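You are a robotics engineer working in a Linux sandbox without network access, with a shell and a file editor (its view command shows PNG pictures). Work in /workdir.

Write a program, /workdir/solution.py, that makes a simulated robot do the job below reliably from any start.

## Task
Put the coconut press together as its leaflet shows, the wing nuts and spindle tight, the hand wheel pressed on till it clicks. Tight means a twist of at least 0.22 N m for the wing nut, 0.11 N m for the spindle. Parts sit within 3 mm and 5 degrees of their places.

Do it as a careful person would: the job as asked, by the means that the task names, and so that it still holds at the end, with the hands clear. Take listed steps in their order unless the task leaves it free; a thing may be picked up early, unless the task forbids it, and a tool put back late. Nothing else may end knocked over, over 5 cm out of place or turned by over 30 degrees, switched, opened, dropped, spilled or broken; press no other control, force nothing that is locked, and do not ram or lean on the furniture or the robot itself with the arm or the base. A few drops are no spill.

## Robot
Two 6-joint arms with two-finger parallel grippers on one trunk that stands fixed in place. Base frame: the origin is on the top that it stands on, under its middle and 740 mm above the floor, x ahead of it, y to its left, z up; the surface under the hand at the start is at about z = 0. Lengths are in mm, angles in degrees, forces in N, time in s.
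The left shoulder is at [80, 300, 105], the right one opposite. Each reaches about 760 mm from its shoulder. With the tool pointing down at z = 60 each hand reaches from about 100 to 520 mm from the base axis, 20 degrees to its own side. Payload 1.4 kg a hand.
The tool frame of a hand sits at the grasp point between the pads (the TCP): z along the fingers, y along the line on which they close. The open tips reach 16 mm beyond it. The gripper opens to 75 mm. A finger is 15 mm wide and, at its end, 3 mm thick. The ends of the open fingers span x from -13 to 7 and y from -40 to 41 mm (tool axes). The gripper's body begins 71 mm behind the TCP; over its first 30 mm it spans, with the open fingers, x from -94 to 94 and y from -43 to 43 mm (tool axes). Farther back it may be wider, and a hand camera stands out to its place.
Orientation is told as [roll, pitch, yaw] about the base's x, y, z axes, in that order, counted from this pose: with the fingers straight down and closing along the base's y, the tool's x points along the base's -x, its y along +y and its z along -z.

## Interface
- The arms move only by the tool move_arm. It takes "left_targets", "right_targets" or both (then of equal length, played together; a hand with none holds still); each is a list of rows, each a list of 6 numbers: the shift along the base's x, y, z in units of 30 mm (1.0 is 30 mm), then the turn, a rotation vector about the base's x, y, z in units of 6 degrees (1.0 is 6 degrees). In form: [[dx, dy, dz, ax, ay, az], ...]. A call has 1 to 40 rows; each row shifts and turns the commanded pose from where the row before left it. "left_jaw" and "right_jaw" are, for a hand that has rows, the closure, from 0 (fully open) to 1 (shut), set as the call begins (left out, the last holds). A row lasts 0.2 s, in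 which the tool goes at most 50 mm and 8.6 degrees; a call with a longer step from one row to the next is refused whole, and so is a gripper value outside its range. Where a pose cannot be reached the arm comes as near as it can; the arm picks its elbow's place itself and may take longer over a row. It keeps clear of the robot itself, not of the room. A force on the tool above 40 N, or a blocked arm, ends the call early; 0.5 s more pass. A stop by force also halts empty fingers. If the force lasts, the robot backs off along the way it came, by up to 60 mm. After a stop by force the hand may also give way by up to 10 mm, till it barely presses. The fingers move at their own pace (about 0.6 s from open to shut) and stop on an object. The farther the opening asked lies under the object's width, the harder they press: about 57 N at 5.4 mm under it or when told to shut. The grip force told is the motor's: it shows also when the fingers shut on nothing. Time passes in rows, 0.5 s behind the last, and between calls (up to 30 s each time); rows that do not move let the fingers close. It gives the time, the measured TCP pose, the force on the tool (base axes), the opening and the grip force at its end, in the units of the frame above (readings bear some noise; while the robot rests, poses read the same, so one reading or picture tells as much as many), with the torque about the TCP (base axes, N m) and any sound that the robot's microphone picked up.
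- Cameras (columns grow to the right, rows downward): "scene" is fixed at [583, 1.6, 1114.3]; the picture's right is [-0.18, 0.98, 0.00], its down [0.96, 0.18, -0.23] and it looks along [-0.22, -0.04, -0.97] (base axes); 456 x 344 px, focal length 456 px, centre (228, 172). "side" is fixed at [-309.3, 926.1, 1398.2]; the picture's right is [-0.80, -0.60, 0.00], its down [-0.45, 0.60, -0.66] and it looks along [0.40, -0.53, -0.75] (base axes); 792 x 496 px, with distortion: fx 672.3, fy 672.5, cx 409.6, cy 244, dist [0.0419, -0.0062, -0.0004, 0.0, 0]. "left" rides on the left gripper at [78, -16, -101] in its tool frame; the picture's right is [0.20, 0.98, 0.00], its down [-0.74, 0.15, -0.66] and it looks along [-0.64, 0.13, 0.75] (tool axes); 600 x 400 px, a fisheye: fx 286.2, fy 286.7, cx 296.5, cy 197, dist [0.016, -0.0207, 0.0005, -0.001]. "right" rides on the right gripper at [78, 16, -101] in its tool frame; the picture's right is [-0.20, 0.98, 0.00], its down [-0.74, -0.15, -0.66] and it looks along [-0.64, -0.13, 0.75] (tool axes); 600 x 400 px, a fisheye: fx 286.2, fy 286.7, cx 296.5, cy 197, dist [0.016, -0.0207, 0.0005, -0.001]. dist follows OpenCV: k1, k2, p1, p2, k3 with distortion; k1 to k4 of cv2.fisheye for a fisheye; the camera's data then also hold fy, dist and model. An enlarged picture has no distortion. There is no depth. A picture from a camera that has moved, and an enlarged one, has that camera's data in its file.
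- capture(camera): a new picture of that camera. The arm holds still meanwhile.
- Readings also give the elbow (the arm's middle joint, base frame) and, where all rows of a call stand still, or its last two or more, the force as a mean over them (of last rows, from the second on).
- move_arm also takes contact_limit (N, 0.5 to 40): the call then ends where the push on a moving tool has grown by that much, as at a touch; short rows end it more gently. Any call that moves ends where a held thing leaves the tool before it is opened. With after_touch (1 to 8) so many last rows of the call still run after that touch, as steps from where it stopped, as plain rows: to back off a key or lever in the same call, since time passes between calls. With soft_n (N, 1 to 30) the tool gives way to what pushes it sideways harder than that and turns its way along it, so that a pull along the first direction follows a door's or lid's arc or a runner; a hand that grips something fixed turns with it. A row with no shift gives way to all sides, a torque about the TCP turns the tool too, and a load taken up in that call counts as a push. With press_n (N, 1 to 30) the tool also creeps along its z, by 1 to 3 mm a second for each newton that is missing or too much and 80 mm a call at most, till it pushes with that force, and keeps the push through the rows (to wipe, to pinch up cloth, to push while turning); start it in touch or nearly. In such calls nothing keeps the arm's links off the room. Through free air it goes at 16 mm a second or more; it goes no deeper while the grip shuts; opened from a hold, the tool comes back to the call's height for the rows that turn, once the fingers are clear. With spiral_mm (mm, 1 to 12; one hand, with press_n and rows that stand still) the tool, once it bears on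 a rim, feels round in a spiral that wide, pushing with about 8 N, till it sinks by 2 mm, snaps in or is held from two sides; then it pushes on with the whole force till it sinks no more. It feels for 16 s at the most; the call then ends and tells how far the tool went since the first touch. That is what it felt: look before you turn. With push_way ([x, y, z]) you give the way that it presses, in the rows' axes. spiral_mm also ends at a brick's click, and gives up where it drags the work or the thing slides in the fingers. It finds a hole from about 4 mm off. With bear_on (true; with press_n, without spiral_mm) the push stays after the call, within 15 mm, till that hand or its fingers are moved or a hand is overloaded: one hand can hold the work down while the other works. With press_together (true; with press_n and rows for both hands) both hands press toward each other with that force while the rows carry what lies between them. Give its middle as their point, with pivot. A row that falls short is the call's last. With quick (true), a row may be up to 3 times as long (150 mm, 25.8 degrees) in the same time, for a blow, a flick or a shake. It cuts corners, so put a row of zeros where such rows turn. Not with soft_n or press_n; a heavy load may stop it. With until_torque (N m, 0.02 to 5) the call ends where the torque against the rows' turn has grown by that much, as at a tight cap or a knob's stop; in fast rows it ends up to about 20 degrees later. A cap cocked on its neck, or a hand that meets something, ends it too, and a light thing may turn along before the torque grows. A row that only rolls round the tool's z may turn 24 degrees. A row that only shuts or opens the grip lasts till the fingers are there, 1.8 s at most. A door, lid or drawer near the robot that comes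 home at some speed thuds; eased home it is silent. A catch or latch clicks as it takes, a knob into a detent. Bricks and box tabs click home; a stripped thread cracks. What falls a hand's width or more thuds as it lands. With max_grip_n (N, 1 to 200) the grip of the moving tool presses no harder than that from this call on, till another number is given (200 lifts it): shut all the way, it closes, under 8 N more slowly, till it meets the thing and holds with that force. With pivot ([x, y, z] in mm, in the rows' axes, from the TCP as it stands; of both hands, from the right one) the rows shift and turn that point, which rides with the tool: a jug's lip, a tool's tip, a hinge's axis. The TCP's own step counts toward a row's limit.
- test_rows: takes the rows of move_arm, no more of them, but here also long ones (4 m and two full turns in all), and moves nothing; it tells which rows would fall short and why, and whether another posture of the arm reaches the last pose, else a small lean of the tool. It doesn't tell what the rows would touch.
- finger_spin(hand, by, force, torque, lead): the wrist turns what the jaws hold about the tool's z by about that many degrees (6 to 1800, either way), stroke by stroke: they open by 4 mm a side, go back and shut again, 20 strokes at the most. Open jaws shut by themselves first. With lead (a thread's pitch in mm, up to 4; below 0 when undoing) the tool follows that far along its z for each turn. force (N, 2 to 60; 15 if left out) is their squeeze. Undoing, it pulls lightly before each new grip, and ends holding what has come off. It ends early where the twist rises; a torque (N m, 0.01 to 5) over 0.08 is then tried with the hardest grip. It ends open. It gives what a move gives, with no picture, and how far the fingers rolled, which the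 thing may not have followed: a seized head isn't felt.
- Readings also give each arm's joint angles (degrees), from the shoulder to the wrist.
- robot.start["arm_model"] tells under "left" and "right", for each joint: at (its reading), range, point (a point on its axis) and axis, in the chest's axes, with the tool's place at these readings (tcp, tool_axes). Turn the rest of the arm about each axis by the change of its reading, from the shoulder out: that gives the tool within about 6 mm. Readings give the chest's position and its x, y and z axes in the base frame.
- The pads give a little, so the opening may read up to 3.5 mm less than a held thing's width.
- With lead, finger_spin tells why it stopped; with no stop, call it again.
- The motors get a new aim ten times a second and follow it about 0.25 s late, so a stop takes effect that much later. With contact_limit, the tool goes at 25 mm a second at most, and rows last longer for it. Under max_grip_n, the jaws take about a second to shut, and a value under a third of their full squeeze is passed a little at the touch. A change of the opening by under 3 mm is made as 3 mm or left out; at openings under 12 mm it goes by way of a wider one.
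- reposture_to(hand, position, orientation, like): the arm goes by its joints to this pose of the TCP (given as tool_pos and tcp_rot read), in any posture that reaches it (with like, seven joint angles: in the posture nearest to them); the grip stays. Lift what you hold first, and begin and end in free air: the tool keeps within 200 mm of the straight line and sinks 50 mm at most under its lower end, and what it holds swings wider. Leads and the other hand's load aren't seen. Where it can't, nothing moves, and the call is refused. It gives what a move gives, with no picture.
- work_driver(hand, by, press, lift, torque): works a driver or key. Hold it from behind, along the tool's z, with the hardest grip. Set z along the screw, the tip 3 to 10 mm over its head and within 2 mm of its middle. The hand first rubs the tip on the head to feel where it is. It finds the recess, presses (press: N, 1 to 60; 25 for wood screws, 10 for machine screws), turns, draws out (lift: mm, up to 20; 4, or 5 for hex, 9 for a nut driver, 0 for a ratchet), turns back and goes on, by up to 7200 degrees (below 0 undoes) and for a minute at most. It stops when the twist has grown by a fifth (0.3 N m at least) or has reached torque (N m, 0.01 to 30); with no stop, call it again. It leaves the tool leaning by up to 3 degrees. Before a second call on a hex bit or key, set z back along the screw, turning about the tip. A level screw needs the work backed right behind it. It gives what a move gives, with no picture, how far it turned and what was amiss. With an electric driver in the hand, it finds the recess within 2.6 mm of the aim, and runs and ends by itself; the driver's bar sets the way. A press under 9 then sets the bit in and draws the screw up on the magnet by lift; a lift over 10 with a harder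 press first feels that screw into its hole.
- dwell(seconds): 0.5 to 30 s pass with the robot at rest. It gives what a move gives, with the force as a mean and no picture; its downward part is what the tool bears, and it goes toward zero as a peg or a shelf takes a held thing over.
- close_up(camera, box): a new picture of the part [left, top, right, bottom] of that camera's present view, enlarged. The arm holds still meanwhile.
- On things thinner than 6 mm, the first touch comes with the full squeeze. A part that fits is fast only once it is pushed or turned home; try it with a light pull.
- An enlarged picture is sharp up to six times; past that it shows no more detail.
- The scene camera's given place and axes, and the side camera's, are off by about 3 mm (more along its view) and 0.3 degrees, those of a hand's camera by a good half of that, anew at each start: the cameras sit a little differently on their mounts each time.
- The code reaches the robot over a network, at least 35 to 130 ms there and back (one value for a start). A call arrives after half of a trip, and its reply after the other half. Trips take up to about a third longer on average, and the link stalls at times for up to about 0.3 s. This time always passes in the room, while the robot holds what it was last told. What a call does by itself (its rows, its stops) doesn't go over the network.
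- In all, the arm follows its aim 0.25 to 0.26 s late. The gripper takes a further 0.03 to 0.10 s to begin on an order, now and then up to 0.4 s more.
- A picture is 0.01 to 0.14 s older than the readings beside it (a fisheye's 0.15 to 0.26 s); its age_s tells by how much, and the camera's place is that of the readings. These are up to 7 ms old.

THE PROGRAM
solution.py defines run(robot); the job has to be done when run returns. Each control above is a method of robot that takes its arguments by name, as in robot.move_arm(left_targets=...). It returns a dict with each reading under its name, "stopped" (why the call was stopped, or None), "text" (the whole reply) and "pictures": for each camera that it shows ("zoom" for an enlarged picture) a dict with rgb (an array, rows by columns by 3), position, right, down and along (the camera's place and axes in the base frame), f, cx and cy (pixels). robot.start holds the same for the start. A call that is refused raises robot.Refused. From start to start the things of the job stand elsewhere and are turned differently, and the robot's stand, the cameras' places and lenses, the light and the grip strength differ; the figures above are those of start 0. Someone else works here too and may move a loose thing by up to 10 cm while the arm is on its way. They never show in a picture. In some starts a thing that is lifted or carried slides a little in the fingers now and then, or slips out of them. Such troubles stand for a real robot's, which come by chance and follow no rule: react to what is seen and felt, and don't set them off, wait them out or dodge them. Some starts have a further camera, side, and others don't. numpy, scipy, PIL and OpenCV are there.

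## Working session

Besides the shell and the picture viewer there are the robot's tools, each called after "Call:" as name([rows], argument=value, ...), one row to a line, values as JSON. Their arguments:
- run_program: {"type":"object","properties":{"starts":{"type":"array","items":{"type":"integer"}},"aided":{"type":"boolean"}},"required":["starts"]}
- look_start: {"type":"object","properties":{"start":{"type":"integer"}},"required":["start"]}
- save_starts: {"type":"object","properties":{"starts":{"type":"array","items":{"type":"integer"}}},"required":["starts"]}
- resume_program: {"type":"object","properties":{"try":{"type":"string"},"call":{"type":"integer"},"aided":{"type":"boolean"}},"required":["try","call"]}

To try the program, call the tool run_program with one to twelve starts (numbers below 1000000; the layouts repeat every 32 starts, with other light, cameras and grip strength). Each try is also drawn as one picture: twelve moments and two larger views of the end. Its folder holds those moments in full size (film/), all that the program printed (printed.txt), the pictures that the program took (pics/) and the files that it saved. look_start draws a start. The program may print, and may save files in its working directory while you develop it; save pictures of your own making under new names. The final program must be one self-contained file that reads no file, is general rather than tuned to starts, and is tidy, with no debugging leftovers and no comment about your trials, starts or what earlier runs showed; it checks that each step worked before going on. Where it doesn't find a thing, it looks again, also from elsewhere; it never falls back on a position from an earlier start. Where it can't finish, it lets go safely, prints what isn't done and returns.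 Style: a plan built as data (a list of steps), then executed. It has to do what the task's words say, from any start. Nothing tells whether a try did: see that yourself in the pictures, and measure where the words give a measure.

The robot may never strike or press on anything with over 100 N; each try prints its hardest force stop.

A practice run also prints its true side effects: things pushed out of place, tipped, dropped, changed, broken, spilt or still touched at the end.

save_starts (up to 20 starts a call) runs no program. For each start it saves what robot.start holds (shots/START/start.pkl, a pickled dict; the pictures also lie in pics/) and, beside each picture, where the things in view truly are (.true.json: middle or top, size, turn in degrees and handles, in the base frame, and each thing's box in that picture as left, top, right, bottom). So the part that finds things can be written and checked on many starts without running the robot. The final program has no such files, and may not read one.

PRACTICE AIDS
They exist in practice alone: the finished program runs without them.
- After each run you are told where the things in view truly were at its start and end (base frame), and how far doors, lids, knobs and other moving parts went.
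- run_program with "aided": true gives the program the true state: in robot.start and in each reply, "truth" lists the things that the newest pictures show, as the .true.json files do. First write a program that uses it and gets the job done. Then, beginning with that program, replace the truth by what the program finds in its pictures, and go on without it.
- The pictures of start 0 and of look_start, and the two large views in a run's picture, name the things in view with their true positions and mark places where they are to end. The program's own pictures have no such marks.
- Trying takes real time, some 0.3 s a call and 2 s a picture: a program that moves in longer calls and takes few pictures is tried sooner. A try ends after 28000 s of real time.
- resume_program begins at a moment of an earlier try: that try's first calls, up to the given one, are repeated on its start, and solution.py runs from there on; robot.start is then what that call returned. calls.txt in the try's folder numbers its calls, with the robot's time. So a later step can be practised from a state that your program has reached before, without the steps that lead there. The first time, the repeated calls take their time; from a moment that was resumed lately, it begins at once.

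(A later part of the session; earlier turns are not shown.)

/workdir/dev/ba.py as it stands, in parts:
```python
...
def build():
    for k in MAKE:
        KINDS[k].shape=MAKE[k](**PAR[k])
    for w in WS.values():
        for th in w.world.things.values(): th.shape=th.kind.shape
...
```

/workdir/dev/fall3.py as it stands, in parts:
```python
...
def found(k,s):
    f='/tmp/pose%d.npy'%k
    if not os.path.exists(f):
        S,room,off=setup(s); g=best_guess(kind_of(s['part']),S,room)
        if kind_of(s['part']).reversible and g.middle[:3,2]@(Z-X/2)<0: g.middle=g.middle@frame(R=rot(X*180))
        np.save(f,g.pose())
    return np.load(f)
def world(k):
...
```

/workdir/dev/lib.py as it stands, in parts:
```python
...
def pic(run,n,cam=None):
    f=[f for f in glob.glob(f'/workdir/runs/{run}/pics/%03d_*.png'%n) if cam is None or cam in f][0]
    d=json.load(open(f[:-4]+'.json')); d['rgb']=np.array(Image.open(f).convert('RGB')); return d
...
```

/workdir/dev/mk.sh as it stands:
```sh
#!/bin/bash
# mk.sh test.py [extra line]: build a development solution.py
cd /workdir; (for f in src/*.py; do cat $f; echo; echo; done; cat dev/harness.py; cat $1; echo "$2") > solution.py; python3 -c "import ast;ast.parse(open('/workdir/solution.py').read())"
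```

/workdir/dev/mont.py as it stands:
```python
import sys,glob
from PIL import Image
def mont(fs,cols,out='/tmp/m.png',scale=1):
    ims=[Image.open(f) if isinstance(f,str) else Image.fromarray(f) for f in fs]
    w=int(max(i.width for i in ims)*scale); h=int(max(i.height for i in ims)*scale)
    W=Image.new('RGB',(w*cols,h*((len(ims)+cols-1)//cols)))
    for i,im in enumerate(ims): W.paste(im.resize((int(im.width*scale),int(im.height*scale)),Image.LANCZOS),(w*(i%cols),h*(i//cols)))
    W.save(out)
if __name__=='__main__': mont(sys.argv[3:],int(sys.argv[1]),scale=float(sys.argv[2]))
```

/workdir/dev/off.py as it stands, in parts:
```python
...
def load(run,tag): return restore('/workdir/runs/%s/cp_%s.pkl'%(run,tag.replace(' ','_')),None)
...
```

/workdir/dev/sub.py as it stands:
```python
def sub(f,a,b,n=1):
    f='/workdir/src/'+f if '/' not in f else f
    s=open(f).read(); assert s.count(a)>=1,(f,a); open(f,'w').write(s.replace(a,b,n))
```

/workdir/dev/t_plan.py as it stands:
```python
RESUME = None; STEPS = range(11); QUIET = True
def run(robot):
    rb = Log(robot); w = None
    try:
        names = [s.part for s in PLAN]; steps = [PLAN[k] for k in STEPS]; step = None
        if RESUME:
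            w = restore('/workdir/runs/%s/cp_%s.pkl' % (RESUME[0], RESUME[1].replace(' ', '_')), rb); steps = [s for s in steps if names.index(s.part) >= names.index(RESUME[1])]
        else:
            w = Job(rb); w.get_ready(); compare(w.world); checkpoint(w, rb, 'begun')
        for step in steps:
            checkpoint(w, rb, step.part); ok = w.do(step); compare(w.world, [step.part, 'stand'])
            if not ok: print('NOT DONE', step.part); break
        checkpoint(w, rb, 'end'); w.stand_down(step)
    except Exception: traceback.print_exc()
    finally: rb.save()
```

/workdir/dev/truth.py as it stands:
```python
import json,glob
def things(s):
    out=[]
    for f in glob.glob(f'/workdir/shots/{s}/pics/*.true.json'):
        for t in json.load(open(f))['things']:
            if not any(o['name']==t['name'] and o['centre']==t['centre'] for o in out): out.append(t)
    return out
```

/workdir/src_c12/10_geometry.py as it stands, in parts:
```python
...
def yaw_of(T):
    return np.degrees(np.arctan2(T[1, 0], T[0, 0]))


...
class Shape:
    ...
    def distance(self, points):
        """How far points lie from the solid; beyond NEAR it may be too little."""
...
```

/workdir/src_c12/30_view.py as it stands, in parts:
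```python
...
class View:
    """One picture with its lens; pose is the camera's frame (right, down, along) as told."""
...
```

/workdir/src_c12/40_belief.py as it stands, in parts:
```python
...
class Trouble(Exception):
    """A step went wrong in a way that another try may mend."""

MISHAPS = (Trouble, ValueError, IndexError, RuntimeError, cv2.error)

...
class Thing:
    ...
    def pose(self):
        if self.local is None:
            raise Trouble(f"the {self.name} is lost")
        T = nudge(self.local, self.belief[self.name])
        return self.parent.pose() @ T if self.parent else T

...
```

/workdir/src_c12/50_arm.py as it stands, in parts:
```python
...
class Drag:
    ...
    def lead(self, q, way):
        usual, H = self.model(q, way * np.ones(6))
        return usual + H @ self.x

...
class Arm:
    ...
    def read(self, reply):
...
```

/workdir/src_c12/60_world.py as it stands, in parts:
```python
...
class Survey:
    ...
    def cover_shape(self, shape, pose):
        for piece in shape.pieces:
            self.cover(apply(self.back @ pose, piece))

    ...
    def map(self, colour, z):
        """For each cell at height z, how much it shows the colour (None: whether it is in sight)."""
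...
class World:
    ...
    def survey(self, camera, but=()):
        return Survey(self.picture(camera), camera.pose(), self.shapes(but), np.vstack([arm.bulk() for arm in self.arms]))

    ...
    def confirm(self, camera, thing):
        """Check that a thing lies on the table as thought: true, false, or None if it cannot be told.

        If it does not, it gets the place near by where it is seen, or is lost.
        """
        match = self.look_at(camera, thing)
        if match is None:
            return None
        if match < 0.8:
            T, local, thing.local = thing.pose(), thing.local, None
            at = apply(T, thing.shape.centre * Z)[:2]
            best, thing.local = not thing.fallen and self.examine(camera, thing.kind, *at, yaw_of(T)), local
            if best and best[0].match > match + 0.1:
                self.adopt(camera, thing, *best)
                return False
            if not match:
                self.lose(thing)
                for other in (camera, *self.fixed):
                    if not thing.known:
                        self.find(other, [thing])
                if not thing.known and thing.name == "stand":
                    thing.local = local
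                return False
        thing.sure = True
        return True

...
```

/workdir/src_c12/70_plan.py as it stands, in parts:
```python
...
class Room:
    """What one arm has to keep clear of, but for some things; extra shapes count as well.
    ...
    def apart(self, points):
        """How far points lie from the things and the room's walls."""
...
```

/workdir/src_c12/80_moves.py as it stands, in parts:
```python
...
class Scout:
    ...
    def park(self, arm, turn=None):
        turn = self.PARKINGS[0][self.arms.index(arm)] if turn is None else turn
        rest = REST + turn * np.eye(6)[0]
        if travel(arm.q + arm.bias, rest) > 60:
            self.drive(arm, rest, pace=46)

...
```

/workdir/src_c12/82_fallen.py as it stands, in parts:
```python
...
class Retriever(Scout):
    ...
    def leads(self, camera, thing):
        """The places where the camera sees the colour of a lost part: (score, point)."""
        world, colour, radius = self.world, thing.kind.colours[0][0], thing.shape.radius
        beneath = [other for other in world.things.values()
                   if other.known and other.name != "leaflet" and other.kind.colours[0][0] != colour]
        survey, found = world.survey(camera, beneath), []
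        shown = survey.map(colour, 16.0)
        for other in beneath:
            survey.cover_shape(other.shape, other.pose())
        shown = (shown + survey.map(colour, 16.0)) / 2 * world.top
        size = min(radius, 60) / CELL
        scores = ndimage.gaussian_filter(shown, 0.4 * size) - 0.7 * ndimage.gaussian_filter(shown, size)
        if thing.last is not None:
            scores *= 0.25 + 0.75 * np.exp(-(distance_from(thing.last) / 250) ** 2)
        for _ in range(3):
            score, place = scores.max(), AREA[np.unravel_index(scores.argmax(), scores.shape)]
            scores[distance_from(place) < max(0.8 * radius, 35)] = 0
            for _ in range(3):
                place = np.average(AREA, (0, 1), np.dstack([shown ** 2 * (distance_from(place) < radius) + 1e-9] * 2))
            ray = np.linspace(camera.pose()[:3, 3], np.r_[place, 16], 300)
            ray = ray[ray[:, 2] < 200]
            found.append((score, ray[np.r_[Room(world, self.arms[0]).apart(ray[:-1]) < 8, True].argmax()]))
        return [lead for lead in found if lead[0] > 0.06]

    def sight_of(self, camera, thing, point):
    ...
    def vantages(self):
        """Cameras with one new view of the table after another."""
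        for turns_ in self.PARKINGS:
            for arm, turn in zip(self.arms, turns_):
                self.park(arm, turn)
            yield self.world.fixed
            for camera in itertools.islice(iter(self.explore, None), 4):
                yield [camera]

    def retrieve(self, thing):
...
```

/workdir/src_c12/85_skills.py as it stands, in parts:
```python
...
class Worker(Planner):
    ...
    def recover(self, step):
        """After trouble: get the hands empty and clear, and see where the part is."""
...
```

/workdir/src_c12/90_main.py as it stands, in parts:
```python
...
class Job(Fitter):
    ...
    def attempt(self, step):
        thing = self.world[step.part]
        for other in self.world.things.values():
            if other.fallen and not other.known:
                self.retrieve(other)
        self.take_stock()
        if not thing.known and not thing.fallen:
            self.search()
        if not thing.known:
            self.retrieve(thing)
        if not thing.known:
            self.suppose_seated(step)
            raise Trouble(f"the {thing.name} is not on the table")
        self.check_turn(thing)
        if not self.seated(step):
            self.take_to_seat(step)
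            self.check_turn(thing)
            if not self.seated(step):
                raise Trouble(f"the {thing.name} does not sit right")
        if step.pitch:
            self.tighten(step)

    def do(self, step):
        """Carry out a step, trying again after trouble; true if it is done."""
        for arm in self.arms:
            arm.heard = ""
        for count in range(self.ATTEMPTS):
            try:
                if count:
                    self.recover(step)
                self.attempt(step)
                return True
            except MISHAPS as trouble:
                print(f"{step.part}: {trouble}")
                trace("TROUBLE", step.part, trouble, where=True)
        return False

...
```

```bash
cd /workdir && python3 - <<'EOF'
exec(open('dev/sub.py').read())
sub('40_belief.py','''MISHAPS = (''','''class Gone(Trouble):
    """A part is nowhere to be seen."""


MISHAPS = (''')
sub('60_world.py','''if not thing.known and thing.name == "stand":''','''if not thing.known and thing.name in ("stand", "leaflet"):''')
sub('82_fallen.py','''        survey, found = world.survey(camera, beneath), []
        shown = survey.map(colour, 16.0)
''','''        survey, room, found = world.survey(camera, beneath), Room(world, self.arms[0]), []
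        for mound in world.clutter:
            survey.cover_shape(*mound)
        shown = survey.map(colour, 16.0)
''')
sub('82_fallen.py','''            found.append((score, ray[np.r_[Room(world, self.arms[0]).apart(ray[:-1]) < 8, True].argmax()]))
        return [lead for lead in found if lead[0] > 0.06]
''','''            found.append((score, ray[np.r_[room.apart(ray[:-1]) < 8, True].argmax()]))
        return [(score, point) for score, point in found
                if score > 0.06 and all(shape.distance(point[None])[0] > 20 for shape, _ in world.clutter)]
''')
sub('82_fallen.py','''                self.park(arm, turn)
            yield self.world.fixed
''','''                self.park(arm, turn)
            if self.world["leaflet"].known:                 # a falling part may have pushed it
                self.world.confirm(self.world.fixed[0], self.world["leaflet"])
            yield self.world.fixed
''')
sub('90_main.py','''raise Trouble(f"the {thing.name} is not on the table")''','''raise Gone(f"the {thing.name} is not on the table")''')
sub('90_main.py','''        for count in range(self.ATTEMPTS):
            try:
                if count:
                    self.recover(step)
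                self.attempt(step)
                return True
            except MISHAPS as trouble:
                print(f"{step.part}: {trouble}")
''','''        troubles = []
        while len(troubles) < self.ATTEMPTS and sum(isinstance(trouble, Gone) for trouble in troubles) < 2:
            try:
                if troubles:
                    self.recover(step)
                self.attempt(step)
                return True
            except MISHAPS as trouble:
                troubles.append(trouble)
                print(f"{step.part}: {trouble}")
''')
EOF
sed -n 60,130p src/10_geometry.py; cat src/87_thread.py
```

```text
def shifted(T, d):
    return frame(T[..., :3, 3] + d, T[..., :3, :3])


def between(A, B):
    """The nudge that takes A to B."""
    return np.r_[B[:3, 3] - A[:3, 3], rotvec(B[:3, :3] @ A[:3, :3].T)]


def yaw_of(T):
    return np.degrees(np.arctan2(T[1, 0], T[0, 0]))


def lean_of(T):
    return np.degrees(np.arccos(np.clip(T[2, 2], -1, 1)))


def wrap(angle, period=360.0):
    return (angle + period / 2) % period - period / 2


def circle(radius, z=0.0, count=24, centre=(0, 0)):
    a = np.arange(count) * 2 * np.pi / count
    return np.c_[centre[0] + radius * np.cos(a), centre[1] + radius * np.sin(a), np.full(count, z)]


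def box(x, y, z):
    return np.array([(a, b, c) for a in x for b in y for c in z], float)


class Shape:
    """A rigid thing: turned profiles and convex blocks, and the edges that show in pictures.

    A profile is (x, y, [(r, z, sharp), ...]), listed outward, upward and then inward.
    Lines are chains of points along sharp edges. Bends are chains with the normals of the
    faces beside them; like a profile's corners that are not sharp, they show only as silhouettes.
    """
    STEP, NEAR = 1.0, 64.0

    def __init__(self, lathes=(), blocks=(), lines=(), bends=()):
        self.lathes, self.blocks = lathes, [np.array(b, float) for b in blocks]
        self.planes = [np.unique(ConvexHull(b).equations.round(5), axis=0) for b in self.blocks]
        self.cones = np.array([(x, y, *a[:2], *b[:2]) for x, y, profile in lathes
                               for a, b in zip(profile, profile[1:])], float).reshape(-1, 6)
        chains = [(line, 0, 0) for line in lines] + list(bends)
        for x, y, profile in lathes:
            ways = np.diff(np.array(profile, float)[:, :2], axis=0)
            for k, (r, z, sharp) in enumerate(profile):
                out = circle(1, 0, max(12, int(2 * np.pi * r / self.STEP)))
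                out = np.vstack([out, out[:1]])
                if sharp:
                    chains.append((r * out + (x, y, z), 0, 0))
                elif 0 < k < len(ways) and np.linalg.det(ways[k - 1:k + 1]) > 0:
                    chains.append((r * out + (x, y, z), *(dz * out - dr * Z for dr, dz in ways[k - 1:k + 1])))
        rows = np.vstack([np.zeros((0, 13))] + [self._sample(k, *chain) for k, chain in enumerate(chains)])
        self.points, self.ways, self.before, self.after = np.split(rows[:, :12], 4, axis=1)
        self.edge, self.chains = rows[:, 12].astype(int), len(chains)
        self.pieces = self.blocks + [np.vstack([circle(r, z, 16, (x, y)) for r, z, _ in profile])
                                     for x, y, profile in lathes]
        corners = np.vstack(self.pieces)
        self.corners = corners[ConvexHull(corners).vertices]
        self.low, self.high = corners.min(0), corners.max(0)
        self.centre = (self.low + self.high) / 2
        self.radius = np.linalg.norm(corners - self.centre, axis=1).max()

    def _sample(self, number, chain, before, after):
        """Evenly spaced points of a chain, each with its direction, the normals and the chain's number."""
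        chain = np.array(chain, float)
        steps = np.diff(chain, axis=0)
# ---------------------------------------------------------------- threads and the push fit

TURNING = {"nut": Grips(200, (0, 44, 8, jaw_frames(across(90), range(20, 71, 5), 6))),
           "spindle": Grips(200, (0, 27.6, 9, jaw_frames(across(90), range(20, 76, 5), about=57)))}

Swing = collections.namedtuple("Swing", "merit arm grip first middle last")


class Fitter(Worker):
    """Turns parts home in strokes about the vertical, with the hand leaning as far as its reach asks."""

    def swing_for(self, arm, step):
        """The best range of headings, clockwise from the first, through which the hand can go round the part."""
        thing, grips = self.world[step.part], TURNING[step.part.split()[-1]]
        tools = frame(self.seat(step)[:3, 3]) @ turns(5) @ grips.frames[:, None]
        room = Room(self.world, arm, (thing,), alone=True)
        merits = least = room.merits(tools, grips.openings[0], (0, max(self.height(step), 0)))
        swings = []
        for count in range(1, 23):
            least = np.minimum(least, np.roll(merits, count, 1))
            worth = (least > 0) * (np.minimum(least, 0.6) + 0.1 * least + count / 15 - grips.costs[:, None] / 2)
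            g, k = np.unravel_index(worth.argmax(), worth.shape)
            swings.append(Swing(worth[g, k], arm, grips.frames[g], *5 * (k - count * np.array([0, 0.5, 1]))))
        return max(swings[13:], key=lambda swing: swing.merit)

    def heading(self, swing):
        return swing.middle + wrap(yaw_of(swing.arm.pose() @ inv(swing.grip)) - swing.middle)

    def round_part(self, step, swing, heading, lift=0.0):
        """The tool's frame about the part, at a heading."""
        return flat(*self.seat(step)[:2, 3], heading, self.world[step.part].pose()[2, 3] + lift) @ swing.grip

    def arc(self, step, swing, to, sink=0.0):
        """Readings for the way round the part to a heading, going down by sink."""
        start = self.heading(swing)
        shares = np.linspace(0, 1, int(abs(to - start) / 10) + 2)[1:]
        return [swing.arm.readings_for(self.round_part(step, swing, start + share * (to - start), -share * sink))
                for share in shares]

    def hold_heading(self, step, swing):
        """The first heading at which the jaws meet a wing nut squarely: on its hub, or on the tips of its wings."""
        thing, headings = self.world[step.part], swing.first - np.arange(0, 90, 2.0)
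        off = np.abs(wrap(headings - yaw_of(thing.pose()), 180))
        return headings[np.argmax((off < 16) | (off > 81))] if thing.kind.fold else swing.first

    def take_thread(self, arm, step, tool):
        """Set the held part on its thread, turn it under a light push, and pull; true if it stays."""
        axis, rest = frame(self.seat(step)[:3, 3]), step.turns * step.pitch
        hold = inv(axis) @ tool(0)
        turned_by = lambda turn, height: arm.readings_for(axis @ flat(0, 0, -turn, height) @ hold)
        arm.glide(arm.line(tool(rest - 7)), pace=5, free=False)
        arm.follow([turned_by(turn, rest - 7) for turn in range(0, 46, 5)], pace=15, free=False, until_torque=0.5)
        self.measure(arm, step)
        low = self.height(step)
        arm.follow([turned_by(45, height) for height in (rest, rest + 9)], pace=5, free=False, still=2)
        self.measure(arm, step)
        trace("thread", low, self.height(step), arm.force, (inv(self.seat(step)) @ arm.held.pose())[:2, 3])
        if self.height(step) > min(low + 4, rest + 4.5):
            return False
        arm.follow([turned_by(45, rest - 1)], pace=5, free=False)
        return True

    def screw(self, arm, step, tool):
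        thing = arm.held
        for attempt in range(4):
            if self.take_thread(arm, step, tool):
                break
            self.align(arm, step, tool, step.gates[-1])
        else:
            raise Trouble(f"the {thing.name} does not take its thread")
        self.release(arm, self.world[step.support])
        yaw = yaw_of(inv(self.seat(step)) @ thing.pose())
        thing.put(step.offset @ flat(0, 0, yaw, (step.turns - 0.1) * step.pitch), [0.2, 0.2, 0.5, 0.2, 0.2, 5],
                  self.world[step.support], [0, 0, 2, 0, 0, 20])

    def encircle(self, step, swing):
        """Bring the open jaws round the part to where a stroke begins."""
        arm, thing = swing.arm, self.world[step.part]
        arm.glide(self.arc(step, swing, self.hold_heading(step, swing)), pace=46, still=0)
        if not self.world.look_at(arm.camera, thing, [self.world[step.support]]):
            raise Trouble(f"the {thing.name} is not on its thread")
        arm.settle(self.round_part(step, swing, self.hold_heading(step, swing)), PAD, [2.5, 2.5, 3, 4, 4, 8], 3)

    def twist(self, arm, step):
        """The torque about the part's axis against a clockwise turn, with the joints' friction in it."""
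        return arm.torque[2] + np.cross(arm.pose()[:3, 3] - self.seat(step)[:3, 3], arm.force)[2] / 1000

    def stroke(self, step, swing, gently):
        """Take the part, turn it clockwise and let go; true if the twist rose. Gently: step by step, until tight."""
        arm, thing, enough = swing.arm, self.world[step.part], 0.2 + 1.8 * step.torque
        self.encircle(step, swing)
        start, end = self.heading(swing), swing.last
        if gently:
            arm.jaws(0, rows=1, max_grip_n=200)
            for heading in np.arange(start - 3, max(end, start - 60), -3):
                arm.follow([arm.readings_for(self.round_part(step, swing, heading))], pace=15, free=False, still=2)
                trace("twist", heading, self.heading(swing), self.twist(arm, step), arm.gap, arm.force, arm.torque)
                if self.twist(arm, step) > enough:
                    break
            risen = self.twist(arm, step) > enough
        else:
            path = self.arc(step, swing, end, (start - end) / 360 * step.pitch)
            risen = not arm.follow(path, pace=40, wait=2, still=0, free=False, gap=0, max_grip_n=200,
                                   until_torque=step.torque + 0.2) or self.twist(arm, step) > enough - 0.1
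        turn = self.heading(swing) - start
        trace("stroke", thing.name, self.height(step), yaw_of(thing.pose()), start, turn, arm.gap, arm.force, self.twist(arm, step), risen)
        thing.local = nudge(thing.local, np.r_[0, 0, turn / 360 * step.pitch, 0, 0, turn])
        self.world.belief.loosen(thing.name, [0.02, 0.02, 0.08 * step.pitch, 0.02, 0.02, 15 if risen else 5])
        arm.jaws(arm.opening, rows=1)
        return risen

    def tighten(self, step):
        thing = self.world[step.part]
        swing = max((self.swing_for(arm, step) for arm in self.arms), key=lambda swing: swing.merit)
        arm = swing.arm
        arm.opening = TURNING[step.part.split()[-1]].openings[0]
        trace("swing", arm.name, swing.merit, lean_of(DOWN @ swing.grip[:3, :3]), swing.first, swing.last)
        if swing.merit <= 0:
            self.unbar()
            raise Trouble(f"no hand can turn the {thing.name}")
        self.clear_for(arm)
        tool = self.round_part(step, swing, swing.middle)
        arm.barred.append(shifted(tool, -self.height(step) * Z))
        self.go_over(arm, tool, self.hover(thing, tool) - 15)
        self.world.orient(arm)
        self.world.look_at(arm.camera, thing, [self.world[step.support]])
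        arm.glide(arm.line(self.round_part(step, swing, swing.middle)), pace=10)
        risen = tight = False
        for _ in range(int((self.height(step) / step.pitch + 1.5) * 8)):
            gently, risen = risen, self.stroke(step, swing, risen)
            tight = gently and risen
            if tight:
                break
        arm.glide(self.arc(step, swing, swing.middle), pace=46)
        self.world.look_at(arm.camera, thing, [self.world[step.support]])
        self.rise(arm, 20)
        if not tight or self.height(step) > 2.5:
            raise Trouble(f"the {thing.name} does not get tight")
        self.unbar()
        self.world["crossbar"].play[:] = thing.play[:] = 0

    def press_on(self, arm, step, tool):
        """Push the held part down harder and harder until it clicks, turning a little in the way that tightens."""
        thing = arm.held
        self.lower(arm, step, tool)
        arm.glide(arm.line(tool(0)), pace=4, free=False, still=2)
        self.measure(arm, step)
        rest = shifted(thing.pose(), -self.height(step) * Z)
        hold = inv(thing.pose()) @ arm.pose()
        for count, force in enumerate(range(8, 66, 4)):
            q = arm.readings_for(rest @ flat(0, 0, -0.6 * min(count, 6)) @ hold)
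            pushed = arm.push(q, force, inv(hold)[:3, 3])
            trace("push", force, self.height(step), arm.force, arm.torque, arm.aim - arm.q, arm.q - q, arm.heard)
            if self.clicked() or not pushed or np.linalg.norm(arm.force) > 34:
                break
        arm.push(q, 0, inv(hold)[:3, 3])
        trace("eased", self.height(step), arm.force, arm.torque, arm.q - q)
        self.release(arm, self.world[step.support])
```

```bash
cd /workdir && cat > /tmp/t1.py <<'EOF'
exec(open('/workdir/dev/off.py').read())
import glob
w=load('034_start139','end'); W=w.world
print([ (s.low,s.high) for s,_ in W.clutter])
for p in ([485,230,46],[485,150,16],[522,-209,10]): print([s.distance(np.array(p,float)[None])[0] for s,_ in W.clutter])
fs=sorted(glob.glob('/workdir/runs/034_start139/pics/*scene.png')); print(len(fs),fs[-3:])
EOF
python3 /tmp/t1.py; grep -n "def pic" -A12 dev/lib.py; dev/mk.sh dev/t_plan.py
```

```text
[(array([224., 232.,   0.]), array([572., 644.,  90.]))]
[np.float64(6.957870000000014)]
[np.float64(82.0)]
[np.float64(441.0)]
97 ['/workdir/runs/034_start139/pics/582_scene.png', '/workdir/runs/034_start139/pics/761_scene.png', '/workdir/runs/034_start139/pics/763_scene.png']
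18:def pic(run,n,cam=None):
19-    f=[f for f in glob.glob(f'/workdir/runs/{run}/pics/%03d_*.png'%n) if cam is None or cam in f][0]
20-    d=json.load(open(f[:-4]+'.json')); d['rgb']=np.array(Image.open(f).convert('RGB')); return d
21-def over(fit,scale=2,spacing=5,box=None):
22-    im=fit.view.rgb.clip(0,255).astype(np.uint8); im=cv2.resize(im,None,fx=scale,fy=scale,interpolation=cv2.INTER_CUBIC)
23-    for u,v in (fit.view.project(fit.visible(fit.view,fit.pose,spacing)[0])+.5)*scale-.5: cv2.circle(im,(int(u*16),int(v*16)),14,(255,0,0),-1,cv2.LINE_AA,4)
24-    return im if box is None else im[int(box[1]*scale):int(box[3]*scale),int(box[0]*scale):int(box[2]*scale)]
25-def mock(s,cls=None):
26-    w=(cls or Job)(Fake(start(s))); W=w.world; nuts=['first nut','second nut']
27-    for t in truth.things(s):
28-        if t['name'] in NM:
29-            n=NM[t['name']]; n=nuts.pop(0) if n=='nut' else n
30-            T=truepose(t); W.stand_up(W[n],T[0,3],T[1,3],yaw_of(T),1)
```

```bash
cd /workdir && cat > /tmp/t1.py <<'EOF'
exec(open('/workdir/dev/off.py').read())
import glob,re
w=load('034_start139','end'); W=w.world
fs=sorted(glob.glob('/workdir/runs/034_start139/pics/*scene.png'),key=lambda f:int(re.findall(r'/(\d+)_',f)[-1]))
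n=int(re.findall(r'/(\d+)_',fs[-1])[-1]); p=pic('034_start139',n,'scene'); print(n)
class R:
    def capture(s,**k): return {'pictures':{'scene':p}}
W.robot=R(); cam=W.fixed[0]; th=W['second nut']; th.local=None
print(W['leaflet'].pose()[:3,3],yaw_of(W['leaflet'].pose()), w.leads(cam,th))
# close_up emulation: whole picture
W.picture=lambda camera,points=None: View(p)
print(W.confirm(cam,W['leaflet']), W['leaflet'].pose()[:3,3],yaw_of(W['leaflet'].pose()))
print(w.leads(cam,th))
EOF
python3 /tmp/t1.py
```

```text
1956
[ 603.14 -289.16    0.23] 0.9164690718791788 []
False [ 639.12 -295.8     0.01] -2.3984270181243454
[(np.float32(0.07581649), array([ 517.27, -209.49,   16.  ]))]
```

```bash
cd /workdir && dev/mk.sh dev/t_plan.py
```

```text
(no output)
```

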